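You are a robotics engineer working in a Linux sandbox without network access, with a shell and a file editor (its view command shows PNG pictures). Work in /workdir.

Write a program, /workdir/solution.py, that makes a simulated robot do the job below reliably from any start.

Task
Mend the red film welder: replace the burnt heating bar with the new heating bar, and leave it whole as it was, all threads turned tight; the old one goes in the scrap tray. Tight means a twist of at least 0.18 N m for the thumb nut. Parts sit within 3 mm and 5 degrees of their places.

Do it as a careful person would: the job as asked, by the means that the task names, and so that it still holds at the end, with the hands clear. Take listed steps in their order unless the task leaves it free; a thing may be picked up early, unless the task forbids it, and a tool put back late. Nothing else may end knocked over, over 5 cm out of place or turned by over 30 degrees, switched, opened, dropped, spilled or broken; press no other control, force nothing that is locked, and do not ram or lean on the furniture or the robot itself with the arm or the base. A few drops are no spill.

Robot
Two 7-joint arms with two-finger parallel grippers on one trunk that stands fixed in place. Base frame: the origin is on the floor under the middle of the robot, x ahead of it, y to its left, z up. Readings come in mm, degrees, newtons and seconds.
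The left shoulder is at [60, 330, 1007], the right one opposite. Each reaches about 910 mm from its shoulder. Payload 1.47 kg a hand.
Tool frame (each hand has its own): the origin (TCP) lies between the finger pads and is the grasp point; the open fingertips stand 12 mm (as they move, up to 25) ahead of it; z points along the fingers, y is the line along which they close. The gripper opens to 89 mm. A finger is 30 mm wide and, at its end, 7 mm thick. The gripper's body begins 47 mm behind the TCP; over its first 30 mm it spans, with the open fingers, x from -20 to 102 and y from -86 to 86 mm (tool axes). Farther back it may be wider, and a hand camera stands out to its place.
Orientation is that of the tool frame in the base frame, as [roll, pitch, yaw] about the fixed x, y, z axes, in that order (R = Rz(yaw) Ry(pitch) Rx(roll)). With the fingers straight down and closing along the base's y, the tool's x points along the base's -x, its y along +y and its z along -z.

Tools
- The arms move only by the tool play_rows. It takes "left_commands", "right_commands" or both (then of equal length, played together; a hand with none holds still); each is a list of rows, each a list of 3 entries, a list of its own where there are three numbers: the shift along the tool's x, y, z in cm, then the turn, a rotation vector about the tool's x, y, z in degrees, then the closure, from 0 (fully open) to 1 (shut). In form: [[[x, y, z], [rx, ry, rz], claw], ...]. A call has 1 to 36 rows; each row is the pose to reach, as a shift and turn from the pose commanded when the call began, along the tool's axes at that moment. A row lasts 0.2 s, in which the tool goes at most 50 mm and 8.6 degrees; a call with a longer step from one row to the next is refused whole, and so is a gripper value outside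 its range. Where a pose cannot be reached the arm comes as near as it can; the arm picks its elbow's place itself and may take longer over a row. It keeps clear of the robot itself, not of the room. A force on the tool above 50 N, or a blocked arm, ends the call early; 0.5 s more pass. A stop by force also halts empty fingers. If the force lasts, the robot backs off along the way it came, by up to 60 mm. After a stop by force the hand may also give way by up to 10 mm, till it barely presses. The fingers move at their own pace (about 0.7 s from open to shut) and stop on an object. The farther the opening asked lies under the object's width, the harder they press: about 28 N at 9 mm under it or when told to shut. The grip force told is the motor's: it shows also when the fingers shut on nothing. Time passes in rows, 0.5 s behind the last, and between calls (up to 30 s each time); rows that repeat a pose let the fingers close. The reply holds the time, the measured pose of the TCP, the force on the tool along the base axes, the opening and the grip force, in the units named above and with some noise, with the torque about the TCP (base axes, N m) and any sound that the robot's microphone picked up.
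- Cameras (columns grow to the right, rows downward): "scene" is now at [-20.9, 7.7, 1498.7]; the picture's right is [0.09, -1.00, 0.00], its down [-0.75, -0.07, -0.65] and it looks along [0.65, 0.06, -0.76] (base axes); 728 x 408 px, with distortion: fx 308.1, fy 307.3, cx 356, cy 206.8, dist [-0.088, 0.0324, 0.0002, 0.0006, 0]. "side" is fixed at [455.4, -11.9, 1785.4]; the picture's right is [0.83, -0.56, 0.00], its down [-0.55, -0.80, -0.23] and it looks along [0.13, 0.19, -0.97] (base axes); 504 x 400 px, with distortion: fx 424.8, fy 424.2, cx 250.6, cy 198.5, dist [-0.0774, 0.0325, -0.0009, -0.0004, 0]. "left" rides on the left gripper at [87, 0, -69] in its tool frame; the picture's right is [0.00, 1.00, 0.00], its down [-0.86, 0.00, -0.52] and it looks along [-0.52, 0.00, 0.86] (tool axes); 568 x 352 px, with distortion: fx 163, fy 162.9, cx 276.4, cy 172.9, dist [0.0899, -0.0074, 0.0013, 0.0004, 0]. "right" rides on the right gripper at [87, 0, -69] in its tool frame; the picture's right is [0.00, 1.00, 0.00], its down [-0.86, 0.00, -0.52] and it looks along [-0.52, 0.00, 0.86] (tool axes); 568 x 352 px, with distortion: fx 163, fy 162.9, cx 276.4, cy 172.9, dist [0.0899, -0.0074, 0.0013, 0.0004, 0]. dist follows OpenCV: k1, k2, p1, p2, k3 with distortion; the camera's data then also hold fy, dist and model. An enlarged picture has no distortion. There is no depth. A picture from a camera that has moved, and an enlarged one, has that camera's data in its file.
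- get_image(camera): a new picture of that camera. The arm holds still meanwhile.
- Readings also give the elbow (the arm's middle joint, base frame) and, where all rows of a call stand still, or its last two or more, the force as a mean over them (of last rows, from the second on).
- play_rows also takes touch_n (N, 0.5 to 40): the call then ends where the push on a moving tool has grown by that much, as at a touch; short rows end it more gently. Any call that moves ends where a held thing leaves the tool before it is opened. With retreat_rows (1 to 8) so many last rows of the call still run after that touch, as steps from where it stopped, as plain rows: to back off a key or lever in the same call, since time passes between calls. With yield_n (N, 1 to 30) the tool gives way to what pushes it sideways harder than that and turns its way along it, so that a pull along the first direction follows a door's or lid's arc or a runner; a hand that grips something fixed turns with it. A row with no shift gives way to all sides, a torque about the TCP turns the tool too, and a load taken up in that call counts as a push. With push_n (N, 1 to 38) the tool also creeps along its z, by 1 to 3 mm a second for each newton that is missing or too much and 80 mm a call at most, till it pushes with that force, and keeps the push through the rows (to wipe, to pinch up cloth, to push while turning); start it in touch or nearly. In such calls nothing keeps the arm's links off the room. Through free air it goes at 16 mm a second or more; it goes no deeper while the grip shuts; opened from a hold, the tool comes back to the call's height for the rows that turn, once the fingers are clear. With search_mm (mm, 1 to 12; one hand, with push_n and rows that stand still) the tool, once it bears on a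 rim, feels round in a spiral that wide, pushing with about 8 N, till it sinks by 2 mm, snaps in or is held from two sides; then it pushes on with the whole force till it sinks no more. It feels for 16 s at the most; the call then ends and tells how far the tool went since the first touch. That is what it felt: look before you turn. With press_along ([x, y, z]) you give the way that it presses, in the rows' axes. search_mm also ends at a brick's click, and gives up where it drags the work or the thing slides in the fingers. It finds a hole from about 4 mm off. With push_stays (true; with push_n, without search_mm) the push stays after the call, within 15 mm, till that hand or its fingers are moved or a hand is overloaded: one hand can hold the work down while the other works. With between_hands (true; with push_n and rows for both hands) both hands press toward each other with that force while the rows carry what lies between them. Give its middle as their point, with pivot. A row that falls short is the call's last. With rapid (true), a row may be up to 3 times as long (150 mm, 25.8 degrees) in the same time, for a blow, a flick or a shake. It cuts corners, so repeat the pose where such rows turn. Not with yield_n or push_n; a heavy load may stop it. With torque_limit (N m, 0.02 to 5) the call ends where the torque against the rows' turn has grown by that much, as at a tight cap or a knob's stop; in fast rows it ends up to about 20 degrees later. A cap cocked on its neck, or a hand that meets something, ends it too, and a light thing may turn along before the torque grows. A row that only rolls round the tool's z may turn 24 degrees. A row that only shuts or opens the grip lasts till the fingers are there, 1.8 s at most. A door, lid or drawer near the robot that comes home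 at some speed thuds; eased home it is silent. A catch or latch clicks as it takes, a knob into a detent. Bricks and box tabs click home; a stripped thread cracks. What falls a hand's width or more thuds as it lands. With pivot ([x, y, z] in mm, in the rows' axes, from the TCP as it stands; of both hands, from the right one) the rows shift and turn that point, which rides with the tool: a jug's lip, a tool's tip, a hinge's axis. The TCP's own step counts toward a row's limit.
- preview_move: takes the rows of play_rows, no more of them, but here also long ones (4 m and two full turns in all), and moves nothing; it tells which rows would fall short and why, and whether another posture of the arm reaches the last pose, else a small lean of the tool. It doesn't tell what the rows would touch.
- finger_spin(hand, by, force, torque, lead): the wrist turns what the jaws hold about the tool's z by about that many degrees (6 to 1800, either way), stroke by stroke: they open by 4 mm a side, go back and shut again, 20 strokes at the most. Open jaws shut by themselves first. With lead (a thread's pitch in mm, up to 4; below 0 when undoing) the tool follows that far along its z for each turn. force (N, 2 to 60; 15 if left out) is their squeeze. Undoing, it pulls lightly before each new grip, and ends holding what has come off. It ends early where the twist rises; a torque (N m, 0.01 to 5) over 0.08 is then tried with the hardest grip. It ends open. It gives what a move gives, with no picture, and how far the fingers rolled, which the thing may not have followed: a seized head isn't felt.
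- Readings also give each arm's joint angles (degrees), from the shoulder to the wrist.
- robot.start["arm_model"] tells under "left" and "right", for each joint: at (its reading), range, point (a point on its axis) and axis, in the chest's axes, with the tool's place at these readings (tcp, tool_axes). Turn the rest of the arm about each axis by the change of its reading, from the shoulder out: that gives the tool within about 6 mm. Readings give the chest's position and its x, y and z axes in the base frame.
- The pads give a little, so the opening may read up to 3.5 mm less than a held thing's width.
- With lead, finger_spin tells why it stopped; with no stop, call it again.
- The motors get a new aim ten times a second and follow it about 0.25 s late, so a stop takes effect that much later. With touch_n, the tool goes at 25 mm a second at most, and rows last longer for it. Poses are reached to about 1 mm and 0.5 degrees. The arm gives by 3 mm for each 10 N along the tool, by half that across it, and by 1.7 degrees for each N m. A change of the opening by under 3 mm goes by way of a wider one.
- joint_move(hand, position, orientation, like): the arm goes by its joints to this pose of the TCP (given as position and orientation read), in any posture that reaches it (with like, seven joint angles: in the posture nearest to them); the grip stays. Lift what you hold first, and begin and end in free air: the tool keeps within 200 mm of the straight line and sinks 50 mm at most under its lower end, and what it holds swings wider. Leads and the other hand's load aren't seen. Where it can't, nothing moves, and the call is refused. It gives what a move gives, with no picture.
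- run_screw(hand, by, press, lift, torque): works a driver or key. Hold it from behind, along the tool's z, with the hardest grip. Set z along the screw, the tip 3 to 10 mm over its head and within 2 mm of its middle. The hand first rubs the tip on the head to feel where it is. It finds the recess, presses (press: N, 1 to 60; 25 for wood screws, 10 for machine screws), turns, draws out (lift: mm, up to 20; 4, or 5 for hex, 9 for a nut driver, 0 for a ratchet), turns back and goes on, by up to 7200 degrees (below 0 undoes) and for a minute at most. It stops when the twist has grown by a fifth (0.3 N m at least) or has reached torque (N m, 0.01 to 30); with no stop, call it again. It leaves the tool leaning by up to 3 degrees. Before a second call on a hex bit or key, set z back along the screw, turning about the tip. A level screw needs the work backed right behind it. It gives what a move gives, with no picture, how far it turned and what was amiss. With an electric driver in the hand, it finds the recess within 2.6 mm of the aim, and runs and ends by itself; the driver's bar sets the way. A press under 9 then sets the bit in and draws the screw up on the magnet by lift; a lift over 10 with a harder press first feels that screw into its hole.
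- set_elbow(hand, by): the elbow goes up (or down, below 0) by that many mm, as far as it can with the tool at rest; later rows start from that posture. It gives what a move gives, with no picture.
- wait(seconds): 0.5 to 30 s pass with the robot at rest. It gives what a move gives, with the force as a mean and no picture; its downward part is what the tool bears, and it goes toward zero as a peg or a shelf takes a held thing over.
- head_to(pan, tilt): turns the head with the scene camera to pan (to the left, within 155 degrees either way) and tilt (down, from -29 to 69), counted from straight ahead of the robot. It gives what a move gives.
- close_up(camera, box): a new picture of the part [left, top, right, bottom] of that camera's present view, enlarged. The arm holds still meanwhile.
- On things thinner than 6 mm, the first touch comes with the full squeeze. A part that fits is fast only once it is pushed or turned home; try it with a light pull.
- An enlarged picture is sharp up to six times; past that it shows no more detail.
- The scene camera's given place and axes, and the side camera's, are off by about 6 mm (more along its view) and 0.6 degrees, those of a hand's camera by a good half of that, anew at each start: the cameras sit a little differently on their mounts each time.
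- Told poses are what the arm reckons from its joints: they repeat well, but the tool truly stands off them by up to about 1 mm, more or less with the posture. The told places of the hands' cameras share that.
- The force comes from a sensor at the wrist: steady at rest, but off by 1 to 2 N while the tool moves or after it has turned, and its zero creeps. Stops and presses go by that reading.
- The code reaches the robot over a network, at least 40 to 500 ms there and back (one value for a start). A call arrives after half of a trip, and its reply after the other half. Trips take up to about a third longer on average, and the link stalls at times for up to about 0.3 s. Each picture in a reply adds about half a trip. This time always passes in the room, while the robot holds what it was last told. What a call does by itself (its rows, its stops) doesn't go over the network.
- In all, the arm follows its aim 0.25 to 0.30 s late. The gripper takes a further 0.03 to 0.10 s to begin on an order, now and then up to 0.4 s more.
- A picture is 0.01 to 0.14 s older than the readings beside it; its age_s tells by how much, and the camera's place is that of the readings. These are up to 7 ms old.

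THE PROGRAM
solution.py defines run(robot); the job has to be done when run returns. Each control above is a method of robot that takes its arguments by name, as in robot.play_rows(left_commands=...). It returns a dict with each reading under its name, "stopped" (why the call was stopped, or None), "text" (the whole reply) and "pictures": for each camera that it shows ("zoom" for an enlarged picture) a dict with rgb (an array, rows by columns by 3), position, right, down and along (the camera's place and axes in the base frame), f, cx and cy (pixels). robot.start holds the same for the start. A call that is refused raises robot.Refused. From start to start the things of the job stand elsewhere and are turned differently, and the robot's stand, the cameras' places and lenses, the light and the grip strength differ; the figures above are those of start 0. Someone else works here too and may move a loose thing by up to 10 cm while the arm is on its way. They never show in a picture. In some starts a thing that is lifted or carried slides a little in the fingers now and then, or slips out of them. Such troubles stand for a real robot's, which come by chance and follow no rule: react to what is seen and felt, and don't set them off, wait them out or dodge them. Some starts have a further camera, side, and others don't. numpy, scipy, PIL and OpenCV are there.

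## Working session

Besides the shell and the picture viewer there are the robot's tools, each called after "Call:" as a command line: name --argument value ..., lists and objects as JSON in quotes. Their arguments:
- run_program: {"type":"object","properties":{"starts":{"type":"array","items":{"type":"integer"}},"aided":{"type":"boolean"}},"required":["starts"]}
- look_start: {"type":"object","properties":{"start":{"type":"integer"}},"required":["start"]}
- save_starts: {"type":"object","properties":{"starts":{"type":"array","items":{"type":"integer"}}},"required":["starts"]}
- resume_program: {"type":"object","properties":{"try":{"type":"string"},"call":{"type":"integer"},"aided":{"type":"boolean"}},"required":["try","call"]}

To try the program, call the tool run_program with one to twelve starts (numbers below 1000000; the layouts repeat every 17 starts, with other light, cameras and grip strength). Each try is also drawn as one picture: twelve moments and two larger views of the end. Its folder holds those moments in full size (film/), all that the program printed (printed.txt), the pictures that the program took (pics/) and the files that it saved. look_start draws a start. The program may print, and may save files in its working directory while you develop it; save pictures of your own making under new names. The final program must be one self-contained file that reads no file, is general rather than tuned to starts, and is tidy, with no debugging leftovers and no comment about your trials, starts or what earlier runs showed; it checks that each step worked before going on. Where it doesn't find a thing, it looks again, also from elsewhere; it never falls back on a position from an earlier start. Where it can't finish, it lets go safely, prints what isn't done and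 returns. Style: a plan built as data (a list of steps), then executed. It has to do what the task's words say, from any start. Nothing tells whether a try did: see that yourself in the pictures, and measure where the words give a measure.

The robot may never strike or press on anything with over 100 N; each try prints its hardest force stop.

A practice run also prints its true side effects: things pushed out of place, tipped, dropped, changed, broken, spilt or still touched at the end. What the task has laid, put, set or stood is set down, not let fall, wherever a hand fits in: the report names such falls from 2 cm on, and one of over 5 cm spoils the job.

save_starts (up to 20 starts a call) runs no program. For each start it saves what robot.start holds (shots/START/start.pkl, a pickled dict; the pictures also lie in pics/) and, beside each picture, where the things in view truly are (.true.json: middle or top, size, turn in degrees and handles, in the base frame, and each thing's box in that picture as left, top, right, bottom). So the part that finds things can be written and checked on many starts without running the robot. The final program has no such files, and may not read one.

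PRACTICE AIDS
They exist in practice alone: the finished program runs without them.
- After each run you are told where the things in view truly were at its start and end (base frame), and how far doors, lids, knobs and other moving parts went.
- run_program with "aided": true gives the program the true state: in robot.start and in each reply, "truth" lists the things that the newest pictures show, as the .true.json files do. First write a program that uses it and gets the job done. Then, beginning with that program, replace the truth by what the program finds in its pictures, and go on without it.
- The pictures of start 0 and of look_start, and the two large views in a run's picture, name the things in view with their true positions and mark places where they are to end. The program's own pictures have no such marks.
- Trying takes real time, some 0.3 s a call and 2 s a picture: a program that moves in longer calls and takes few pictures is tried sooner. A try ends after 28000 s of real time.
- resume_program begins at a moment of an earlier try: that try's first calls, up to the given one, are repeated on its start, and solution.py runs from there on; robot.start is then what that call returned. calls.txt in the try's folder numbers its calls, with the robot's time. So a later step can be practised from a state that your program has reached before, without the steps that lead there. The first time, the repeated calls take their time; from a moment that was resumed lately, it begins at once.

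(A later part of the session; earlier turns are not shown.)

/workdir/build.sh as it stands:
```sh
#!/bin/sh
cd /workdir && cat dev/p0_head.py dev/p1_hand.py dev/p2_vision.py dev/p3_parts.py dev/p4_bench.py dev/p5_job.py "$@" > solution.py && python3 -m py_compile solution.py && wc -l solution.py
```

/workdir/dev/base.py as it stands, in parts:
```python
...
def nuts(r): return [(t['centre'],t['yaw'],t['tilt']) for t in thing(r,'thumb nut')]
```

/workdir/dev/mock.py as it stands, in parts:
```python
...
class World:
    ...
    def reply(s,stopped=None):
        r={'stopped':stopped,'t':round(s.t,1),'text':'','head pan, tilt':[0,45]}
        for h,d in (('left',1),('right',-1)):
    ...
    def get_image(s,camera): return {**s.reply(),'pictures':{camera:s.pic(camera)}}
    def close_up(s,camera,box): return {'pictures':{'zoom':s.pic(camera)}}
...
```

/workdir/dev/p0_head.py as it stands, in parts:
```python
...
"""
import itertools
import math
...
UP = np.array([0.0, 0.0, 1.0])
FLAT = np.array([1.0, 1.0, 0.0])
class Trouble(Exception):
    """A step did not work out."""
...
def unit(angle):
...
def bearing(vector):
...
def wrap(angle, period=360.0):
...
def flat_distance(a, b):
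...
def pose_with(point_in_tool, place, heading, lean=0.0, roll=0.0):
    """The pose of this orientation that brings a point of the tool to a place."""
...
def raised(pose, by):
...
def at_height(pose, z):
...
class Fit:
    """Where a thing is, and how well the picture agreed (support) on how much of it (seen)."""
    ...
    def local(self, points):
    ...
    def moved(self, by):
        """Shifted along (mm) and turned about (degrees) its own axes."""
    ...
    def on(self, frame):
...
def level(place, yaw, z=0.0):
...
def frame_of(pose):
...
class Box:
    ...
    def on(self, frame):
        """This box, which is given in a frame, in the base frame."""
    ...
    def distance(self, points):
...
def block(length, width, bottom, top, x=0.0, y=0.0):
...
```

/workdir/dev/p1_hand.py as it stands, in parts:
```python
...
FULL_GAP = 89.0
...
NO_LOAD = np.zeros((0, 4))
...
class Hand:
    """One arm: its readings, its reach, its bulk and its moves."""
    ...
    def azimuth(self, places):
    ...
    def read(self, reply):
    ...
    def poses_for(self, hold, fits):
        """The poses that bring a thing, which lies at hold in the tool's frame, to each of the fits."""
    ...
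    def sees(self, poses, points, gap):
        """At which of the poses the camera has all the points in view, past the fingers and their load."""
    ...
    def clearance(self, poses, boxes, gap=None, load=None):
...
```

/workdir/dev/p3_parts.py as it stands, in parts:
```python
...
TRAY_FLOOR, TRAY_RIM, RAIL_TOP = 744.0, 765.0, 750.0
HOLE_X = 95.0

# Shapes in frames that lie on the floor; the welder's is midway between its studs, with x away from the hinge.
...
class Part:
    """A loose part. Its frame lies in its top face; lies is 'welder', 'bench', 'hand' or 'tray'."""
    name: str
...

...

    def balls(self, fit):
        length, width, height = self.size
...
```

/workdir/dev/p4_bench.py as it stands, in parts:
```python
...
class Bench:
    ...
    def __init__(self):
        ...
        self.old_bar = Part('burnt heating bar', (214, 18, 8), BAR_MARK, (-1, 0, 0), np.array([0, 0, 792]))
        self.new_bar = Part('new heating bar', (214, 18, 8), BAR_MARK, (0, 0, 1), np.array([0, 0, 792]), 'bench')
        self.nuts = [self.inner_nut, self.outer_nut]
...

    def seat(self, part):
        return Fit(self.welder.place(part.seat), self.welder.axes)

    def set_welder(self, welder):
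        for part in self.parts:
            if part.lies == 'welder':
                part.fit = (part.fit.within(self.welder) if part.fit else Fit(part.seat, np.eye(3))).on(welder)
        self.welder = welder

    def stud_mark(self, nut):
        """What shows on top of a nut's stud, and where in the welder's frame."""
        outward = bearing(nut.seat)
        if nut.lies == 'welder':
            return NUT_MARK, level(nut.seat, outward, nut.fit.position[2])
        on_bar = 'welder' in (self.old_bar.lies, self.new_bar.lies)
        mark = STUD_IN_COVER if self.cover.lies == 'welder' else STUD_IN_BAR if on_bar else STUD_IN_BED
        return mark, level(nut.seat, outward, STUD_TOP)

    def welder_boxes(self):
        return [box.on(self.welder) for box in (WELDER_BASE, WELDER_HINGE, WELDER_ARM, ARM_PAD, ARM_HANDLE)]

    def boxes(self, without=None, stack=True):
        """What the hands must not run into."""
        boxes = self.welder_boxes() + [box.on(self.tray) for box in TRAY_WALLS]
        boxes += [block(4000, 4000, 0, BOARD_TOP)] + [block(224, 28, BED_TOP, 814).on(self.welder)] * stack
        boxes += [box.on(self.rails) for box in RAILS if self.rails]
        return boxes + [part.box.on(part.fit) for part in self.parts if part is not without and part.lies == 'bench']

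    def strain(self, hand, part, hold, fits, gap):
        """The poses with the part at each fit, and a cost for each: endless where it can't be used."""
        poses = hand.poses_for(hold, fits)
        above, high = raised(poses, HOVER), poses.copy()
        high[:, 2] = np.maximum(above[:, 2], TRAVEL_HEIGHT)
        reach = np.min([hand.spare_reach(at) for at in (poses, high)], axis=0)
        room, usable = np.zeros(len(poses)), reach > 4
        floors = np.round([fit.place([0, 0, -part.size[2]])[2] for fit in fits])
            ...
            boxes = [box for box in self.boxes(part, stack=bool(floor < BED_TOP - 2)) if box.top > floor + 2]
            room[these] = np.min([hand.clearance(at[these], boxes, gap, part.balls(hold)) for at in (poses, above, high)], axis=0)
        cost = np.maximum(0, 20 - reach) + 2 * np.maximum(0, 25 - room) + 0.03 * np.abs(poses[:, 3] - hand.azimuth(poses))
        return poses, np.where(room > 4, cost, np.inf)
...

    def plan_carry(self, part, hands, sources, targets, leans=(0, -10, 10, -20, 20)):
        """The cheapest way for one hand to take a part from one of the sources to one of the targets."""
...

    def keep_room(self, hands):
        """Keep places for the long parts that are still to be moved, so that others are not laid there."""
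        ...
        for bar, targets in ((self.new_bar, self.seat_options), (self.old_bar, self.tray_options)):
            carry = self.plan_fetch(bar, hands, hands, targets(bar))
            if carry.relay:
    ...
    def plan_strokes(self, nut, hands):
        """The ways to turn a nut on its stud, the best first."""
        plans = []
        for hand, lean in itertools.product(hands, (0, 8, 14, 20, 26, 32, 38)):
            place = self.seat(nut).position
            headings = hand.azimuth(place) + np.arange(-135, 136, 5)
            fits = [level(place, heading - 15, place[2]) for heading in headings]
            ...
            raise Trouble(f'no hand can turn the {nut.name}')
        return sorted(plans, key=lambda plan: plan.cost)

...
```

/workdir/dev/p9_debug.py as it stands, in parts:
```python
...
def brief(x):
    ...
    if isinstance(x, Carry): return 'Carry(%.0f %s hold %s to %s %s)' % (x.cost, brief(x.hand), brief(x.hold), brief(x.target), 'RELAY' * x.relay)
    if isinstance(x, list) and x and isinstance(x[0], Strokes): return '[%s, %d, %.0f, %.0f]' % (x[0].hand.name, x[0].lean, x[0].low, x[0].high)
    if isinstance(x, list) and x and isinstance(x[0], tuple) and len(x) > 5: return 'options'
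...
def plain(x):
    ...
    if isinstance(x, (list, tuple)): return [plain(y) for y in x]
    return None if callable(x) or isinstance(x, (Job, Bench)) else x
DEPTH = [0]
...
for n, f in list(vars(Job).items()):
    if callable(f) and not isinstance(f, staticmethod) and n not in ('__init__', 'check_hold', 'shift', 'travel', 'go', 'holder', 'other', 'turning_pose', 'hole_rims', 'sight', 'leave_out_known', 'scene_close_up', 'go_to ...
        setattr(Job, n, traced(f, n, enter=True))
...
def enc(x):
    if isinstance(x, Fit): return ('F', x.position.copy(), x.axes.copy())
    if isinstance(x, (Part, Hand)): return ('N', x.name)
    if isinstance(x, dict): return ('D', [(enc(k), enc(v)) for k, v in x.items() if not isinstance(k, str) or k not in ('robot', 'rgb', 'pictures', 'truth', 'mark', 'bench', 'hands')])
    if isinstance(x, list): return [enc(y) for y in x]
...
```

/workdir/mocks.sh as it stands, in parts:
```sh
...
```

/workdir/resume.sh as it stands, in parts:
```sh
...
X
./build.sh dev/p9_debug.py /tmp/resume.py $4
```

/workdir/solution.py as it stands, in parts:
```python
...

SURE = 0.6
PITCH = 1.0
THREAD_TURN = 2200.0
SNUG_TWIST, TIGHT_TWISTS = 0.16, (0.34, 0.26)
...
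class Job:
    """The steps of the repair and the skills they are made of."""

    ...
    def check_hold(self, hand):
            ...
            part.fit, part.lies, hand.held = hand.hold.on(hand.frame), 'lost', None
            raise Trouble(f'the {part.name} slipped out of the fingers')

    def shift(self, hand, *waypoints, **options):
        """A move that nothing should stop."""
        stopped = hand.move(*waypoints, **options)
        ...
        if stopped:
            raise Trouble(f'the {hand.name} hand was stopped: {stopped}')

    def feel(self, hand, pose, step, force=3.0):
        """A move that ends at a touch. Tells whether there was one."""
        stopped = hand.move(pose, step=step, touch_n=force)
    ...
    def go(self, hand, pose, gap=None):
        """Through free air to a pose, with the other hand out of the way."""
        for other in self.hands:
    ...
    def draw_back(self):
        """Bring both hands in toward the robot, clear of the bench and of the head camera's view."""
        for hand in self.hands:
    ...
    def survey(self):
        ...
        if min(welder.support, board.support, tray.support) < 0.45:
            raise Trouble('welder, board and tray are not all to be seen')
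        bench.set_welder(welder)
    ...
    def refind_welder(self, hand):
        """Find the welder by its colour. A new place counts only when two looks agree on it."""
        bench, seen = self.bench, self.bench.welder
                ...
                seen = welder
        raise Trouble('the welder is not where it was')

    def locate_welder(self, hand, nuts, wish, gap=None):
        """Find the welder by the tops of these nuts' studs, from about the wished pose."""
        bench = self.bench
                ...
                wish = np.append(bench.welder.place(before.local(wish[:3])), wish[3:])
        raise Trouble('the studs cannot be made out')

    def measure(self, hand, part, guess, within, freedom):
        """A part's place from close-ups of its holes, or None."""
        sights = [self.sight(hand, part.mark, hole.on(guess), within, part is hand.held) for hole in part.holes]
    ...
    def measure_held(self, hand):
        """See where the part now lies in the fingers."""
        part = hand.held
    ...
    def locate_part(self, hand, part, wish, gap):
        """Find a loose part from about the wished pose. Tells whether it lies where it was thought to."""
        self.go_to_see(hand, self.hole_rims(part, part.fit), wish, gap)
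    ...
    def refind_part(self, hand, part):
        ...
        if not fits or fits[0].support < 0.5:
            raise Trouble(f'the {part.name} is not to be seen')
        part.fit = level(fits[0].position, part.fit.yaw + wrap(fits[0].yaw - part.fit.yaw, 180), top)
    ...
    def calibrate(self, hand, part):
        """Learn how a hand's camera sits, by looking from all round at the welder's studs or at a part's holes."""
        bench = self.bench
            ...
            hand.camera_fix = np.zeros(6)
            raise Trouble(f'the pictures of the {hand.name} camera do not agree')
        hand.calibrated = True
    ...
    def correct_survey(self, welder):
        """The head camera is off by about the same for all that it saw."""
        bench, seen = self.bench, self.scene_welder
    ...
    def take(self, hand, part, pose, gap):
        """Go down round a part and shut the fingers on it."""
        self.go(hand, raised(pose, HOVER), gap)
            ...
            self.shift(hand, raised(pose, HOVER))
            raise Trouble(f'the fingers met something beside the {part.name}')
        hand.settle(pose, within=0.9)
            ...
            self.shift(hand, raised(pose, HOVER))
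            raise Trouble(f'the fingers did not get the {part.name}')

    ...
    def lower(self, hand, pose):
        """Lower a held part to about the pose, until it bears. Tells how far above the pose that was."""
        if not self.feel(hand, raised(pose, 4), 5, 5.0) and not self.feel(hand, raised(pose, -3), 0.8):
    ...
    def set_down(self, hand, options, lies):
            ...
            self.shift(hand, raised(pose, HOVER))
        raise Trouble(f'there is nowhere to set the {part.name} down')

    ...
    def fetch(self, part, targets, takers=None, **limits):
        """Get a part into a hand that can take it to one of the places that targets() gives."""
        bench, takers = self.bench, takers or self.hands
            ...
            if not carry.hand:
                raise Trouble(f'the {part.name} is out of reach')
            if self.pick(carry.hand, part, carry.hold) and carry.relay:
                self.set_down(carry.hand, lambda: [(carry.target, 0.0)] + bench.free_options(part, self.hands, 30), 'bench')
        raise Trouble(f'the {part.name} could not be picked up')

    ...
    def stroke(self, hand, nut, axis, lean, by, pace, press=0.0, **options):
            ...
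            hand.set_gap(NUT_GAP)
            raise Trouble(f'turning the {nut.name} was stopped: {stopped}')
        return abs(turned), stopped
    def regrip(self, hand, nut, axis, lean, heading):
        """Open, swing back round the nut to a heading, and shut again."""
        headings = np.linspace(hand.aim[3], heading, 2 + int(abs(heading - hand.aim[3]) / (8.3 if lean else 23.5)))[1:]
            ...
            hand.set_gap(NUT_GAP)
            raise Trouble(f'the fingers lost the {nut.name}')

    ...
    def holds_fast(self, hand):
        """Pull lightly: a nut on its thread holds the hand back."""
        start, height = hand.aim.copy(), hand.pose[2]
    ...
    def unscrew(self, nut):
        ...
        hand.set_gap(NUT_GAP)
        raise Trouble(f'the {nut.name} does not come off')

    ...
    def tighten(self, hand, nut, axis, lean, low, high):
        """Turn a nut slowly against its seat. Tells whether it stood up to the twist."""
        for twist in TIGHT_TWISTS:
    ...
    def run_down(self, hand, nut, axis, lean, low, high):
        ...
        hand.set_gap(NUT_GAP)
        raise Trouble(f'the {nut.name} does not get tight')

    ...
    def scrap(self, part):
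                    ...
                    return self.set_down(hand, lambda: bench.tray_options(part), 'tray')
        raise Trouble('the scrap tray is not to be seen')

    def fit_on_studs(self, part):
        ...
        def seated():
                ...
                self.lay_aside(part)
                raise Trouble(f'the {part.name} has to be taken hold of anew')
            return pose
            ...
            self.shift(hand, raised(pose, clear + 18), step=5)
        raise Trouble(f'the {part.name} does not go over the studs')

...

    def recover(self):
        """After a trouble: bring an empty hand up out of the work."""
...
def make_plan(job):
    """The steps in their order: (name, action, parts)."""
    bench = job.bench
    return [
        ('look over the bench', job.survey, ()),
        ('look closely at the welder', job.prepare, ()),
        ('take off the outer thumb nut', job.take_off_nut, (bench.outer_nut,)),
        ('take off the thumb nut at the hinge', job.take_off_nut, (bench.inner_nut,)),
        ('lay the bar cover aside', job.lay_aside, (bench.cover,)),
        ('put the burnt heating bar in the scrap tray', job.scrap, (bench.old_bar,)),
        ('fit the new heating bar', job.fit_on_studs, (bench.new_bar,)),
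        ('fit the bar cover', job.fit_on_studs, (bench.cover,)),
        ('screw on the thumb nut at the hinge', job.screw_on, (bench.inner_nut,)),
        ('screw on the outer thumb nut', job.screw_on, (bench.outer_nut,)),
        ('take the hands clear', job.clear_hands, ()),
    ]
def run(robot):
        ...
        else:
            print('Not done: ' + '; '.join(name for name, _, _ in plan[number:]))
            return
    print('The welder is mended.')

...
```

```bash
cd /workdir; python3 - <<'E'
def sub(path, old, new, count=1):
    s=open(path).read()
    assert s.count(old)>=1, (path, old[:60])
    open(path,'w').write(s.replace(old,new,count))
def cut(path, a, b, new):
    s=open(path).read(); i=s.index(a); j=s.index(b,i) if b else len(s)
    open(path,'w').write(s[:i]+new+s[j:])
P='dev/p3_parts.py'; B='dev/p4_bench.py'; J='dev/p5_job.py'
sub(P,"lies is 'welder', 'bench', 'hand' or 'tray'.","it lies on the 'welder' or the 'bench', in a 'hand' or is 'lost'.")
sub(P,"HOLE_X = 95.0\n","HOLE_X, PITCH, THREAD_TRAVEL = 95.0, 1.0, 6.0\n")
# ---- bench
sub(B,'''    def seat(self, part):
        return Fit(self.welder.place(part.seat), self.welder.axes)
''','''    def seat(self, part):
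        """Where a part comes to rest on the studs; for a nut that is where the thread begins."""
        return Fit(self.welder.place(part.seat + UP * THREAD_TRAVEL * part.is_nut), self.welder.axes)

    def off_studs(self, part, fit):
        """How far a part's holes are beside their studs."""
        studs = [hole.on(self.seat(part)).position for hole in part.holes]
        return max(min(flat_distance(hole.on(fit).position, stud) for stud in studs) for hole in part.holes)

    def put(self, part, fit):
        """Note where a part lies, now that no hand has it."""
        seat = self.seat(part).position
        if self.off_studs(part, fit) < 3 and part.seat[2] - 3 < fit.position[2] < seat[2] + 3:
            part.fit, part.lies = level(seat, fit.yaw, np.clip(fit.position[2], part.seat[2], seat[2])), 'welder'
            return
        part.fit, part.lies = fit, 'bench'
        floor = min((BOARD_TOP, TRAY_FLOOR, RAIL_TOP), key=lambda floor: abs(fit.position[2] - part.size[2] - floor))
        if fit.tilt < 2 and abs(fit.position[2] - part.size[2] - floor) < 2:
            part.fit = level(fit.position, fit.yaw, floor + part.size[2])

    def floor_under(self, part):
        """The height of what a part would come down on."""
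        boxes = self.boxes(part, stack=False) + [other.box.on(other.fit) for other in self.parts if other.lies == 'welder']
        centres = part.balls(part.fit)[:, :3]
        return max(box.top for box in boxes
                   if box.top <= STUD_TOP and box.distance(FLAT * centres + UP * box.centre[2]).min() < 1)

    def is_aside(self, part):
        centres = part.balls(part.fit)[:, :3]
        return part.lies == 'bench' and part.bottom < RAIL_TOP + 2 and WELDER_BASE.on(self.welder).distance(centres).min() > 20

    def is_in_tray(self, part):
        corners = part.box.on(part.fit).corners()
        return part.lies == 'bench' and TRAY.on(self.tray).distance(corners).max() < 2
''')
cut(B,"            room[these] = np.min([hand.clearance","        cost = np.maximum(0, 20 - reach)","""            room[these] = np.min([hand.clearance(at[these], boxes, gap, load)
                                  for at, load in ((poses, NO_LOAD), (above, NO_LOAD), (high, part.balls(hold)))], axis=0)
""")
cut(B,"    def plan_carry(","    def keep_room(",'''    def plan_carry(self, part, hands, sources, targets):
        """The cheapest way for one hand to take a part from one of the sources to one of the targets."""
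        turns, alongs = ((15,), (0,)) if part.is_nut else ((0, 180), (0, -20, 20, -40, 40))
        starts, best = [], Carry(np.inf)
        for turn, along, lean, hand in itertools.product(turns, alongs, (0, -10, 10, -20, 20, 30), hands if targets else ()):
            hold = part.hold(turn, along, lean)
            cost = 0.5 * abs(along) + 1.5 * abs(lean) + 15 * (not hand.calibrated)
            starts.append(Carry(cost + self.choose(hand, part, hold, sources)[0], hand, hold))
        for start in sorted(starts, key=lambda start: start.cost):
            if start.cost + min(cost for _, cost in targets) >= best.cost:
                break
            cost, _, target = self.choose(start.hand, part, start.hold, targets)
            if start.cost + cost < best.cost:
                best = Carry(start.cost + cost, start.hand, start.hold, target)
        return best

    def plan_fetch(self, part, hands, targets):
        """The first carry of a part toward a target.

        Where that is easier, the part is first set down between the hands and then taken anew.
        """
        sources = self.pick_options(part)
        best = self.plan_carry(part, hands, sources, targets)
        if best.cost < RELAY_COST + 30:
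            return best
        spots = self.free_options(part, hands, 30) + [spot for hand in hands for spot in self.free_options(part, [hand], 3)]
        for spot, cost in sorted(spots, key=lambda option: option[1])[:RELAY_SPOTS]:
            cost += RELAY_COST
            if cost < best.cost:
                cost += self.plan_carry(part, hands, [(spot, 0.0)], targets).cost
            if cost < best.cost:
                first = self.plan_carry(part, hands, sources, [(spot, cost)])
                if first.cost < best.cost:
                    best = Carry(first.cost, first.hand, first.hold, spot, relay=True)
        return best

''')
sub(B,"self.plan_fetch(bar, hands, hands, targets(bar))","self.plan_fetch(bar, hands, targets(bar))")
sub(B,"""            place = self.seat(nut).position
""","""            place = self.welder.place(nut.seat)
""")
E
cat > dev/p5_job.py <<'E'


# ---------------------------------------------------------------- the work

SURE = 0.6
THREAD_TURN = THREAD_TRAVEL * 360 / PITCH
SNUG_TWIST, TIGHT_TWISTS = 0.16, (0.34, 0.26)
HEAD_TURNS = [(0, 0), (25, 0), (-25, 0), (0, -12), (55, 0), (-55, 0), (100, 0), (-100, 0)]
CALIBRATION_LOOKS = [(-110, (0, 0, 55)), (-60, (85, 50, 75)), (0, (0, 0, 55)), (0, (60, -70, 120)),
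                     (60, (90, -30, 65)), (110, (0, 0, 55))]


def found(fit):
    return fit.support > SURE and fit.seen > 0.7


class Job:
    """The steps of the repair and the skills they are made of."""

    def __init__(self, robot):
        self.robot, self.bench = robot, Bench()
        self.hands = [Hand(robot, 'left'), Hand(robot, 'right')]
        self.scene_welder = None

    # Moving.

    def check_move(self, hand, stopped=None):
        part = hand.held
        if part and hand.gap < part.size[1] - 6:
            part.fit, part.lies, hand.held = hand.hold.on(hand.frame), 'lost', None
            raise Trouble(f'the {part.name} slipped out of the fingers')
        if stopped:
            raise Trouble(f'the {hand.name} hand was stopped: {stopped}')

    def shift(self, hand, *waypoints, **options):
        """A move that nothing should stop."""
        self.check_move(hand, hand.move(*waypoints, **options))

    def feel(self, hand, pose, step, force=3.0):
        """A move that ends at a touch. Tells whether there was one."""
        stopped = hand.move(pose, step=step, touch_n=force)
        self.check_move(hand)
        return bool(stopped)

    def go(self, hand, pose, gap=None):
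        """Through free air to a pose, with the other hand out of the way."""
        for other in self.hands:
            if other is not hand:
                self.park(other)
        self.travel(hand, pose, gap)

    def park(self, hand):
        if flat_distance(hand.aim, hand.rest) > 30:
            self.travel(hand, hand.rest, None)

    def travel(self, hand, pose, gap):
        gap = hand.opening if gap is None or hand.held else gap
        way = hand.route(pose, self.bench.boxes(), TRAVEL_HEIGHT, max(gap, hand.gap))
        pace = dict(step=32.0) if hand.held else dict(step=65.0, turn=16.0, rapid=True)
        self.check_move(hand, hand.glide(*way, gap=gap, **pace))

    def go_to_see(self, hand, points, wish, gap):
        gap = hand.gap if hand.held else gap
        self.go(hand, self.bench.viewpoint(hand, points, wish, gap, 10 if hand.calibrated else 18), gap)

    def hands_for(self, place):
        """The hands, the nearer one first."""
        return sorted(self.hands, key=lambda hand: flat_distance(hand.shoulder, place) + 60 * (not hand.calibrated))

    # Finding things from afar.

    def draw_back(self):
        """Bring both hands in toward the robot, clear of the bench and of the head camera's view."""
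        for hand in self.hands:
            near = at_height(hand.aim, max(hand.aim[2], hand.rest[2]))
            near[0] = min(near[0], hand.rest[0])
            self.shift(hand, near, hand.rest, gap=FULL_GAP, step=65.0, turn=16.0, rapid=True)

    def scene_picture(self):
        return View(self.robot.get_image(camera='scene')['pictures']['scene'])

    def scene_close_up(self, whole, points):
        return View(self.robot.close_up(camera='scene', box=whole.box_round(points))['pictures']['zoom'])

    def find_furniture(self):
        """Find welder, board and tray with the head camera, turning it until they are seen. Returns the picture."""
        bench, (pan, tilt) = self.bench, self.hands[0].reply['head pan, tilt']
        for aside, down in HEAD_TURNS:
            if aside or down:
                self.robot.head_to(pan=float(np.clip(pan + aside, -150, 150)), tilt=tilt + down)
            whole = self.scene_picture()
            welder = find_welder(whole, whole.position + unit(bearing(whole.axes[:, 2])) * 700, 650)
            if welder.support < 0.45 or welder.seen < 0.9:
                continue
            around = block(1000, 460, BOARD_TOP, 900).on(find_board(whole, welder.position))
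            view = self.scene_close_up(whole, around.corners())
            welder, board = find_welder(view, welder.position, 60, welder.yaw), find_board(view, welder.position)
            tray = find_tray(view, board.position, 450)
            if min(welder.support, board.support, tray.support) > 0.45:
                bench.set_welder(welder)
                bench.board, bench.tray, self.scene_welder = board, tray, welder
                return view
        raise Trouble('welder, board and tray are not all to be seen')

    def leave_out_known(self, view, part):
        bench = self.bench
        known = [other.box.on(other.fit) for other in bench.parts if other is not part and other.lies != 'lost']
        for box in bench.welder_boxes() + known:
            view.hide(box.corners())
        return view

    def scene_guesses(self, part, floor):
        """Places where the head camera sees something like the part, the best first."""
        bench, top, whole = self.bench, floor + part.size[2], self.scene_picture()
        view = self.leave_out_known(self.scene_close_up(whole, BOARD.on(bench.board).corners()), part)
        view.keep(BOARD.on(bench.board).corners(0.98) + UP * (top - BOARD_TOP))
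        view.hide(TRAY.on(bench.tray).corners(1.05))
        fits = []
        for rough in search_part(view, part, bench.board.position, 440, top)[:2]:
            close = self.scene_close_up(whole, block(380, 380, floor, top).on(level(rough.position, 0)).corners())
            fits += search_part(self.leave_out_known(close, part), part, rough.position, 70, top)[:1]
        return sorted(fits, key=lambda fit: -fit.support)

    # Finding things closely, with a hand's camera.

    @staticmethod
    def sight(hand, mark, guess, within, at_load=False):
        edges = guess.place(mark.edges(guess.local(hand.eye.on(hand.frame).position)).points)
        view = hand.look(np.vstack([edges + (within + 2) * unit(angle) for angle in range(0, 360, 90)]), at_load)
        return view, mark.find(view, guess, within)

    def look_from_above(self, hand, points, height=190.0):
        place = points.mean(axis=0)
        wish, gap = pose_with([65, 0, height], place, hand.azimuth(place)), hand.gap if hand.held else FULL_GAP
        self.go(hand, self.bench.viewpoint(hand, points, wish, gap, 35), gap)
        return hand.look()

    def refind_welder(self, hand):
        """Find the welder by its colour. A new place counts only when two looks agree on it."""
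        bench, seen = self.bench, self.bench.welder
        for height in (170, 210, 190):
            view = self.look_from_above(hand, seen.place([(x, 0, BED_TOP) for x in (-130, 119)]), height)
            welder = find_welder(view, seen.position, 150, seen.yaw)
            if welder.support > 0.6 and welder.seen >= 0.4:
                if flat_distance(welder.position, seen.position) < 25:
                    return bench.set_welder(welder)
                seen = welder
        raise Trouble('the welder is not where it was')

    def locate_welder(self, hand, nuts, wish):
        """Find the welder by the tops of these nuts' studs, from about the wished pose."""
        bench = self.bench
        freedom = np.array([20, 20, 1, 0, 0, 5] if len(nuts) > 1 else [20, 20, 0, 0, 0, 0])
        for within in (5, 14, 14):
            marks = [bench.stud_mark(nut) for nut in nuts]
            self.go_to_see(hand, np.vstack([mark.rim(at.on(bench.welder).position, 5) for mark, at in marks]), wish, 60.0)
            sights = [self.sight(hand, mark, at.on(bench.welder), within) for mark, at in marks]
            if all(found(fit) for _, fit in sights):
                sightings = [(at.position, view, fit.position) for (_, at), (view, fit) in zip(marks, sights)]
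                welder, miss = fit_sightings(sightings, bench.welder, freedom)
                if miss < 0.8:
                    bench.set_welder(level(welder.position, welder.yaw))
                    for nut, (_, fit) in zip(nuts, sights):
                        if nut.lies == 'welder':
                            nut.fit = Fit(nut.fit.position, fit.axes)
                    return
            if within > 5:
                before = bench.welder
                self.refind_welder(hand)
                wish = np.append(bench.welder.place(before.local(wish[:3])), wish[3:])
        raise Trouble('the studs cannot be made out')

    def measure(self, hand, part, guess, within, freedom):
        """A part's place from close-ups of its holes, or None."""
        sights = [self.sight(hand, part.mark, hole.on(guess), within, part is hand.held) for hole in part.holes]
        if not all(found(fit) for _, fit in sights):
            return None
        if part.is_nut:
            return sights[0][1]
        sightings = [(hole.position, view, seen.position) for hole, (view, seen) in zip(part.holes, sights)]
        fit = fit_outline([view for view, _ in sights], part.outline, fit_sightings(sightings, guess, freedom)[0],
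                          np.minimum(freedom, 2), (0.8, 0.5))
        return fit if fit.support > SURE else None

    def measure_held(self, hand):
        """See where the part now lies in the fingers."""
        for within in (6, 25):
            fit = self.measure(hand, hand.held, hand.hold.on(hand.frame), within, np.array([8, 0.5, 2, 0, 3, 0.5]))
            if fit:
                hand.hold = fit.within(hand.frame)
                return

    def measure_in_space(self, hand, part, guess):
        """From two sides: the place of a part that may lie at any height and tilt, or None."""
        sightings = []
        for turn in (-40, 40):
            wish = pose_with([45, 0, 90], guess.position, hand.azimuth(guess.position) + turn * hand.side)
            self.go_to_see(hand, part.rims(guess, 12), wish, 70.0)
            for hole in part.holes:
                view, fit = self.sight(hand, part.mark, hole.on(guess), 22)
                if not found(fit):
                    return None
                sightings.append((hole.position, view, fit.position))
            guess, miss = fit_sightings(sightings, fit if part.is_nut else guess, np.array([30, 30, 10, 0, 5, 10]))
        fit = fit_outline([view for _, view, _ in sightings], part.outline, guess, np.array([0.5, 0.5, 0.5, 1, 0.5, 1]), (0.8, 0.5))
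        return fit if miss < 1.5 and fit.support > SURE else None

    def guesses(self, part):
        """Places where a part may be: below where it fell, near its last place, anywhere on the board."""
        bench, last = self.bench, part.fit
        yield level(last.position, last.yaw, bench.floor_under(part) + part.size[2])
        board = [bench.board.place([x, 0, 0]) for x in (-330, -110, 110, 330)]
        for place in [last.position] + sorted(board, key=lambda place: flat_distance(place, last.position)):
            hand, top = self.hands_for(place)[0], TRAY_FLOOR + part.size[2]
            view = self.leave_out_known(self.look_from_above(hand, (FLAT * place + UP * top)[None]), part)
            yield from [fit for fit in search_part(view, part, place, 200, top)[:2] if fit.support > 0.4]

    def refind(self, part):
        bench = self.bench
        part.lies = 'lost'
        for guess in self.guesses(part):
            fit = self.measure_in_space(self.hands_for(guess.position)[0], part, guess)
            if fit:
                return bench.put(part, fit.moved([0, 0, 0, 0, 0, 180 * (abs(wrap(fit.yaw - part.fit.yaw)) > 90)]))
        raise Trouble(f'the {part.name} is not to be seen')

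    def whereabouts(self, part):
        if part.lies == 'lost':
            self.refind(part)
        return part.lies

    def locate_part(self, hand, part, wish, within=12):
        """Find a loose part from about the wished pose. Tells whether it lies where it was thought to."""
        self.go_to_see(hand, part.rims(part.fit, within - 9), wish, 60.0)
        fit = self.measure(hand, part, part.fit, within, np.array([15, 15, 0.3, 0, 0, 10]))
        if fit:
            part.fit = fit
        else:
            self.refind(part)
        return bool(fit)

    def calibrate(self, hand, part):
        """Learn how a hand's camera sits, by looking from all round at the welder's studs or at a part's holes."""
        bench = self.bench
        if part.lies == 'welder':
            self.refind_welder(hand)
            marks, frame = [bench.stud_mark(nut) for nut in bench.nuts], bench.welder
        else:
            self.refind(part)
            marks, frame = [(part.mark, hole) for hole in part.holes], part.fit
        main, at = min(marks, key=lambda pair: flat_distance(pair[1].on(frame).position, hand.shoulder))
        sightings, misses = [], []
        for turn, spot in sorted(CALIBRATION_LOOKS, key=lambda look: look[0] * hand.side):
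            place = at.on(frame).position
            self.go_to_see(hand, main.rim(place, 8), pose_with(spot, place, hand.azimuth(place) + turn), 70.0)
            for mark, hole in marks:
                if hand.sees(hand.pose[None], mark.rim(hole.on(frame).position, 3), hand.gap)[0]:
                    view, fit = self.sight(hand, mark, hole.on(frame), 8 if len(sightings) > 4 else 20)
                    sightings += [(hole.position, view, fit.position)] * found(fit)
            if sightings:
                hand.camera_fix, frame, misses = solve_camera(sightings, frame)
        good = sum(miss < 0.5 for miss in misses)
        if good < 5 or good < len(misses) - 2:
            hand.camera_fix = np.zeros(6)
            raise Trouble(f'the pictures of the {hand.name} camera do not agree')
        hand.calibrated = True
        if part.lies == 'welder':
            self.correct_survey(frame)
        else:
            part.fit = frame

    def correct_survey(self, welder):
        """The head camera is off by about the same for all that it saw."""
        bench, seen = self.bench, self.scene_welder
        bench.set_welder(welder)
        if seen and flat_distance(welder.position, seen.position) < 40:
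            for fit in filter(None, (bench.board, bench.tray, bench.rails, bench.new_bar.fit)):
                fit.position = fit.position + FLAT * (welder.position - seen.position)
        self.scene_welder = None

    # Taking and setting down.

    def take(self, hand, part, pose, gap):
        """Go down round a part and shut the fingers on it."""
        self.go(hand, raised(pose, HOVER), gap)
        if self.feel(hand, pose, 5, 6.0) and hand.pose[2] > pose[2] + 2:
            self.shift(hand, raised(pose, HOVER))
            raise Trouble(f'the fingers met something beside the {part.name}')
        hand.settle(at_height(pose, max(pose[2], hand.aim[2])), 0.9)
        hand.set_gap(0)
        if abs(hand.gap - part.size[1] + 1) > 3.5:
            hand.set_gap(gap)
            self.shift(hand, raised(pose, HOVER))
            raise Trouble(f'the fingers did not get the {part.name}')

    def pick(self, hand, part, hold):
        """Lift a part. Tells False where the grasp has to be planned anew."""
        bench = self.bench
        if not hand.calibrated:
            self.calibrate(hand, part)
            return False
        wish = raised(bench.choose(hand, part, hold, bench.pick_options(part))[1], HOVER)
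        if part.lies == 'welder':
            self.locate_welder(hand, bench.nuts, wish)
        elif not self.locate_part(hand, part, wish):
            return False
        cost, pose, _ = bench.choose(hand, part, hold, bench.pick_options(part))
        if not np.isfinite(cost):
            return False
        self.take(hand, part, pose, part.size[1] + 16)
        self.lift(hand, part, hold)
        return True

    def lift(self, hand, part, hold):
        hand.held, hand.hold, part.lies = part, hold, 'hand'
        top = raised(hand.aim, HOVER)
        self.shift(hand, raised(top, -8), step=4)
        self.shift(hand, top)

    def lower(self, hand, pose):
        """Lower a held part to about the pose, until it bears. Tells how far above the pose that was."""
        if not self.feel(hand, raised(pose, 4), 5, 5.0) and not self.feel(hand, raised(pose, -3), 0.8):
            self.feel(hand, raised(pose, -14), 1.2)
        return hand.pose[2] - pose[2]

    def release(self, hand, fit):
        """Let go of the held part, which stays at the fit."""
        part, hand.held = hand.held, None
        self.bench.put(part, fit)
        hand.set_gap(part.size[1] + 12)
        self.shift(hand, raised(hand.aim, HOVER), step=15)

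    def set_down(self, hand, options):
        """Set the held part down at the best of some places."""
        bench, part = self.bench, hand.held
        for _ in range(4):
            cost, pose, target = bench.choose(hand, part, hand.hold, options)
            if not np.isfinite(cost):
                break
            self.go(hand, raised(pose, HOVER))
            self.measure_held(hand)
            pose = hand.poses_for(hand.hold, [target])[0]
            self.shift(hand, raised(pose, HOVER - 10))
            if self.lower(hand, pose) < 3:
                fit = hand.hold.on(hand.frame)
                return self.release(hand, level(fit.position, fit.yaw, min(target.position[2], fit.position[2] + 2)))
            options = [option for option in options if flat_distance(option[0].position, target.position) > 30]
            self.shift(hand, raised(pose, HOVER))
        raise Trouble(f'there is nowhere to set the {part.name} down')

    def holder(self, part):
        return next((hand for hand in self.hands if hand.held is part), None)

    def fetch(self, part, targets):
        """Get a part into a hand that can take it to one of the places that targets() gives."""
        bench = self.bench
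        for _ in range(8):
            if self.holder(part):
                return self.holder(part)
            carry = bench.plan_fetch(part, self.hands, targets())
            if not carry.hand:
                raise Trouble(f'the {part.name} is out of reach')
            if self.pick(carry.hand, part, carry.hold) and carry.relay:
                self.set_down(carry.hand, [(carry.target, 0.0)] + bench.free_options(part, self.hands, 30))
        raise Trouble(f'the {part.name} could not be picked up')

    def slide_on(self, hand, pose):
        """Lower the held part over the studs to the pose; where it catches, feel for the holes. Tells whether it is on."""
        for searches_left in (2, 1, 0):
            self.feel(hand, at_height(hand.aim, pose[2] - 3), 1.0)
            if hand.pose[2] < pose[2] + 2.5:
                self.measure_held(hand)
                return self.bench.off_studs(hand.held, hand.hold.on(hand.frame)) < 2.5
            if searches_left:
                hand.search(2.5)
        return False

    # The nuts.

    def turning_pose(self, nut, lean, heading, top):
        """The pose at which the fingers hold a nut on its stud, with its top at this height."""
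        return pose_with(nut.hold(15, 0, lean).position, FLAT * self.bench.seat(nut).position + UP * top, heading, lean)

    def stroke(self, way, nut, by, pace, press=0.0, **options):
        """Turn the held nut about its stud, following the thread. Returns the angle turned and whether a twist ended it."""
        hand, lean = way.hand, way.lean
        first, top = hand.aim[3], frame_of(hand.aim).place(nut.hold(15, 0, lean).position)[2]
        pace, turns = min(pace, 8.3) if lean else pace, [0.0]
        while turns[-1] < abs(by):
            left = abs(by) - turns[-1]
            turns.append(turns[-1] + min(pace, 5.0 * len(turns), left, max(5.0, 0.6 * left)))
        stopped = hand.play([self.turning_pose(nut, lean, first + turn, top - press + turn * PITCH / 360)
                             for turn in np.sign(by) * np.array(turns[1:])], **options)
        turned = hand.aim[3] - first
        height = np.clip(nut.fit.position[2] + turned * PITCH / 360, nut.seat[2], nut.seat[2] + THREAD_TRAVEL)
        nut.fit = level(nut.fit.position, nut.fit.yaw + turned, height)
        if stopped and 'torque' not in stopped:
            raise Trouble(f'turning the {nut.name} was stopped: {stopped}')
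        return abs(turned), bool(stopped)

    def regrip(self, way, nut, heading):
        """Open, swing back round the nut to a heading, and shut again."""
        hand = way.hand
        headings = np.linspace(hand.aim[3], heading, 2 + int(abs(heading - hand.aim[3]) / (8.3 if way.lean else 23.5)))
        poses = [self.turning_pose(nut, way.lean, at, nut.fit.position[2]) for at in headings[1:]]
        stopped = hand.play([hand.aim] + poses + [poses[-1]] * 2, [NUT_GAP] * (len(poses) + 2) + [0.0])
        if stopped or abs(hand.gap - nut.size[1] + 1) > 3.5:
            raise Trouble(f'the fingers lost the {nut.name}')

    @staticmethod
    def on_flats(nut, heading, sense):
        """The first heading from this one on, going in this sense, at which the fingers meet the nut's flats."""
        return heading + sense * ((sense * (nut.fit.yaw + 15 - heading)) % 30)

    def holds_fast(self, hand):
        """Pull lightly: a nut on its thread holds the hand back."""
        start, height = hand.aim.copy(), hand.pose[2]
        self.shift(hand, raised(start, 1.6), step=0.8, rest=2)
        fast = hand.pose[2] - height < 0.9
        if fast:
            self.shift(hand, start)
        return fast

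    def grip_on_stud(self, nut, sense):
        """Take hold of a nut that sits on its stud, at the start of a stroke in this sense."""
        bench = self.bench
        way = bench.plan_strokes(nut, self.hands)
        if not way.hand.calibrated:
            self.calibrate(way.hand, nut)
            way = bench.plan_strokes(nut, [way.hand])
        start, top = way.low if sense > 0 else way.high, nut.fit.position[2]
        self.locate_welder(way.hand, [nut], self.turning_pose(nut, way.lean, start + 15 * sense, top + HOVER))
        self.take(way.hand, nut, self.turning_pose(nut, way.lean, self.on_flats(nut, start, sense), top), 42.0)
        return way

    def unscrew(self, nut):
        way = self.grip_on_stud(nut, 1)
        first, total = way.hand.aim[3], (nut.fit.position[2] - nut.seat[2]) * 360 / PITCH
        while total < 2.5 * THREAD_TURN:
            total += self.stroke(way, nut, 30 * ((way.high - first) // 30), 23.5)[0]
            if total > THREAD_TURN + 40 and not self.holds_fast(way.hand):
                return self.lift(way.hand, nut, nut.hold(15, 0, way.lean))
            self.regrip(way, nut, first)
        raise Trouble(f'the {nut.name} does not come off')

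    def tighten(self, way, nut):
        """Turn a nut slowly against its seat. Tells whether it stood up to the twist."""
        hand = way.hand
        for twist in TIGHT_TWISTS:
            hand.set_gap(NUT_GAP + 6)
            _, fit = self.sight(hand, NUT_MARK, nut.fit, 3)
            if fit.support > SURE:
                nut.fit = level(nut.fit.position, fit.yaw, nut.fit.position[2])
            self.regrip(way, nut, self.on_flats(nut, np.clip(hand.aim[3], way.low + 80, way.high), -1))
            if self.stroke(way, nut, -45, 3.0, torque_limit=twist)[1]:
                return True
        return False

    def run_down(self, nut):
        """Turn a nut down its thread until it is tight, and let go."""
        way, total = self.grip_on_stud(nut, -1), 0.0
        hand = way.hand
        while total < 1.8 * THREAD_TURN:
            turned, snug = self.stroke(way, nut, -30 * ((hand.aim[3] - way.low) // 30), 12.0, 0.7 * (total < 900),
                                       torque_limit=SNUG_TWIST)
            total += turned
            if snug and self.tighten(way, nut):
                hand.set_gap(NUT_GAP + 6)
                self.shift(hand, raised(hand.aim, HOVER), step=15)
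                return hand
            self.regrip(way, nut, self.on_flats(nut, way.high, -1))
        raise Trouble(f'the {nut.name} does not get tight')

    # The steps.

    def survey(self):
        bench, bar = self.bench, self.bench.new_bar
        self.draw_back()
        view = self.find_furniture()
        guesses = self.scene_guesses(bar, RAIL_TOP)
        if guesses and guesses[0].support > 0.5:
            bench.put(bar, level(guesses[0].position, guesses[0].yaw, RAIL_TOP + bar.size[2]))
        else:
            bar.fit = level(bench.board.position, bench.board.yaw)
            self.refind(bar)
        bar.fit = level(bar.fit.position, bench.welder.yaw + wrap(bar.fit.yaw - bench.welder.yaw, 180), bar.fit.position[2])
        rails = find_rails(view, bar.fit)
        bench.rails = rails if rails.support > 0.15 else None

    def prepare(self):
        bench = self.bench
        self.calibrate(bench.plan_strokes(bench.outer_nut, self.hands).hand, bench.outer_nut)
        bench.keep_room(self.hands)

    def lay_aside(self, part):
        bench = self.bench
        if self.whereabouts(part) == 'welder' and part.is_nut:
            self.unscrew(part)
        if not bench.is_aside(part):
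            hand = self.fetch(part, lambda: bench.parking_options(part, self.hands))
            self.set_down(hand, bench.parking_options(part, [hand]))

    def locate_tray(self, hand):
        bench = self.bench
        for height in (130, 190, 160):
            view = self.look_from_above(hand, bench.tray.place([(x, 0, TRAY_RIM) for x in (-130, 130)]), height)
            tray = find_tray(view, bench.tray.position, 140)
            if tray.support > 0.6:
                bench.tray, moved = tray, flat_distance(tray.position, bench.tray.position)
                if moved < 20:
                    return
        raise Trouble('the scrap tray is not to be seen')

    def scrap(self, part):
        bench = self.bench
        if self.whereabouts(part) != 'bench' or not bench.is_in_tray(part):
            hand = self.fetch(part, lambda: bench.tray_options(part))
            self.locate_tray(hand)
            self.set_down(hand, bench.tray_options(part))
            self.locate_part(hand, part, raised(hand.aim, 30), 16)
        if not bench.is_in_tray(part):
            raise Trouble(f'the {part.name} does not lie in the tray')

    def seat_pose(self, hand):
        part = hand.held
        cost, pose, _ = self.bench.choose(hand, part, hand.hold, self.bench.seat_options(part))
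        if not np.isfinite(cost):
            self.lay_aside(part)
            raise Trouble(f'the {part.name} has to be taken hold of anew')
        return pose

    def fit_on_studs(self, part):
        bench = self.bench
        if self.whereabouts(part) == 'welder':
            return
        hand = self.fetch(part, lambda: bench.seat_options(part))
        clear = STUD_TOP + part.size[2] - bench.seat(part).position[2]
        for _ in range(3):
            self.locate_welder(hand, [part] if part.is_nut else bench.nuts, raised(self.seat_pose(hand), clear + 18))
            self.measure_held(hand)
            pose = self.seat_pose(hand)
            self.go(hand, raised(pose, clear + 16))
            self.check_move(hand, hand.glide(raised(pose, clear + 3), step=6))
            hand.settle(raised(pose, clear + 3))
            if self.slide_on(hand, pose):
                return self.release(hand, Fit(bench.seat(part).position, hand.hold.on(hand.frame).axes))
            self.shift(hand, at_height(hand.aim, pose[2] + clear + 18), step=5)
        self.lay_aside(part)
        raise Trouble(f'the {part.name} does not go over the studs')

    def screw_on(self, nut):
        self.fit_on_studs(nut)
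        hand = self.run_down(nut)
        fit = self.measure_in_space(hand, nut, nut.fit)
        if fit and fit.position[2] > nut.seat[2] + 2.5:
            self.bench.put(nut, fit)
            self.unscrew(nut)
            raise Trouble(f'the {nut.name} jammed above its seat')

    def clear_hands(self):
        for hand in self.hands:
            self.park(hand)

    # After a trouble.

    def recover(self):
        """Bring the hands up out of the work."""
        for hand in self.hands:
            if not hand.held and hand.opening < NUT_GAP:
                hand.set_gap(NUT_GAP)
            if hand.aim[2] < TRAVEL_HEIGHT:
                self.shift(hand, at_height(hand.aim, TRAVEL_HEIGHT), step=8)

    def put_down_anyhow(self, hand):
        """Set down what a hand holds: at a free place, or else right where it is."""
        with contextlib.suppress(Trouble):
            self.set_down(hand, self.bench.parking_options(hand.held, [hand]))
        if hand.held:
            self.feel(hand, at_height(hand.aim, TABLE_TOP), 3.0, 4.0)
            self.release(hand, hand.hold.on(hand.frame))

    def give_up(self):
        for hand in self.hands:
            if hand.held:
                attempt('set down what is held', self.put_down_anyhow, hand)
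        if self.bench.welder:
            attempt('take the hands clear', self.clear_hands)


def make_plan(job):
    """The steps in their order: (name, action, parts)."""
    bench = job.bench
    return [
        ('look over the bench', job.survey, ()),
        ('look closely at the welder', job.prepare, ()),
        ('take off the outer thumb nut', job.lay_aside, (bench.outer_nut,)),
        ('take off the thumb nut at the hinge', job.lay_aside, (bench.inner_nut,)),
        ('take off the bar cover', job.lay_aside, (bench.cover,)),
        ('put the burnt heating bar in the scrap tray', job.scrap, (bench.old_bar,)),
        ('fit the new heating bar', job.fit_on_studs, (bench.new_bar,)),
        ('fit the bar cover', job.fit_on_studs, (bench.cover,)),
        ('screw on the thumb nut at the hinge', job.screw_on, (bench.inner_nut,)),
        ('screw on the outer thumb nut', job.screw_on, (bench.outer_nut,)),
        ('take the hands clear', job.clear_hands, ()),
    ]


def run(robot):
    job = Job(robot)
    plan = make_plan(job)
    for number, (name, action, parts) in enumerate(plan):
        if not job.persist(name, action, *parts):
            job.give_up()
            print('Not done: ' + '; '.join(name for name, _, _ in plan[number:]))
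            return
    print('The welder is mended.')
E
python3 - <<'E'
def sub(path, old, new, count=1):
    s=open(path).read()
    assert s.count(old)>=1, (path, old[:60])
    open(path,'w').write(s.replace(old,new,count))
P='dev/p3_parts.py'; B='dev/p4_bench.py'; J='dev/p5_job.py'
sub('dev/p0_head.py','import itertools','import contextlib\nimport itertools')
sub(J,"""    def recover(self):""",'''    def attempt(self, name, action, *arguments):
        """Tells whether the action went through."""
        try:
            action(*arguments)
        except (Trouble, self.robot.Refused) as trouble:
            print(f'{name}: {trouble}')
            return False
        return True

    def persist(self, name, action, *parts):
        """Do a step; it begins each time from where things then are. Tells whether it got done."""
        for _ in range(ATTEMPTS):
            if self.attempt(name, action, *parts):
                return True
            self.attempt('back off', self.recover)
        return False

    def recover(self):''')
sub(J,"                attempt('set down","                self.attempt('set down")
sub(J,"            attempt('take the hands clear'","            self.attempt('take the hands clear'")
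sub(J,"SURE = 0.6\n","SURE = 0.6\nATTEMPTS = 6\n")
sub(P,"    def balls(self, fit):",'''    def rims(self, fit, more):
        return np.vstack([self.mark.rim(hole.on(fit).position, more) for hole in self.holes])

    def balls(self, fit):''')
sub(B,"np.array([0, 0, 792]), 'bench')","np.array([0, 0, 792]), 'lost')")
sub(B,'"""The ways to turn a nut on its stud, the best first."""','"""The best way to turn a nut on its stud."""')
sub(B,"return sorted(plans, key=lambda plan: plan.cost)","return min(plans, key=lambda plan: plan.cost)")
D='dev/p9_debug.py'
sub(D,"if isinstance(x, list) and x and isinstance(x[0], Strokes): return '[%s, %d, %.0f, %.0f]' % (x[0].hand.name, x[0].lean, x[0].low, x[0].high)","if isinstance(x, Strokes): return '[%s, %d, %.0f, %.0f]' % (x.hand.name, x.lean, x.low, x.high)")
sub(D,"'check_hold', ","'check_move', 'park', 'hands_for', 'attempt', 'persist', 'whereabouts', 'guesses', 'scene_picture', 'seat_pose', ")
sub(D,"if isinstance(x, Fit): return ('F'","if isinstance(x, Strokes): return None\n    if isinstance(x, Fit): return ('F'")
sub(D,"isinstance(x, (Job, Bench)) else x","isinstance(x, (Job, Bench, Strokes)) else x")
E
./build.sh dev/p9_debug.py; time ./mocks.sh 0 2 6 9
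```

```text
2000 solution.py
===== 2 The welder is mended.   t=872 cpu 19 relays 0 cal 1 [('l', 0, 215), ('l', 26, 110)]
===== 9 The welder is mended.   t=704 cpu 9 relays 0 cal 1 [('r', 0, 145), ('r', 0, 270)]
===== 0 The welder is mended.   t=705 cpu 19 relays 0 cal 2 [('l', 0, 215), ('l', 0, 270)]
===== 6 The welder is mended.   t=739 cpu 49 relays 3 cal 2 [('l', 0, 185), ('l', 0, 270)]
real	1m9.370s
user	1m33.654s
sys	0m4.441s
```

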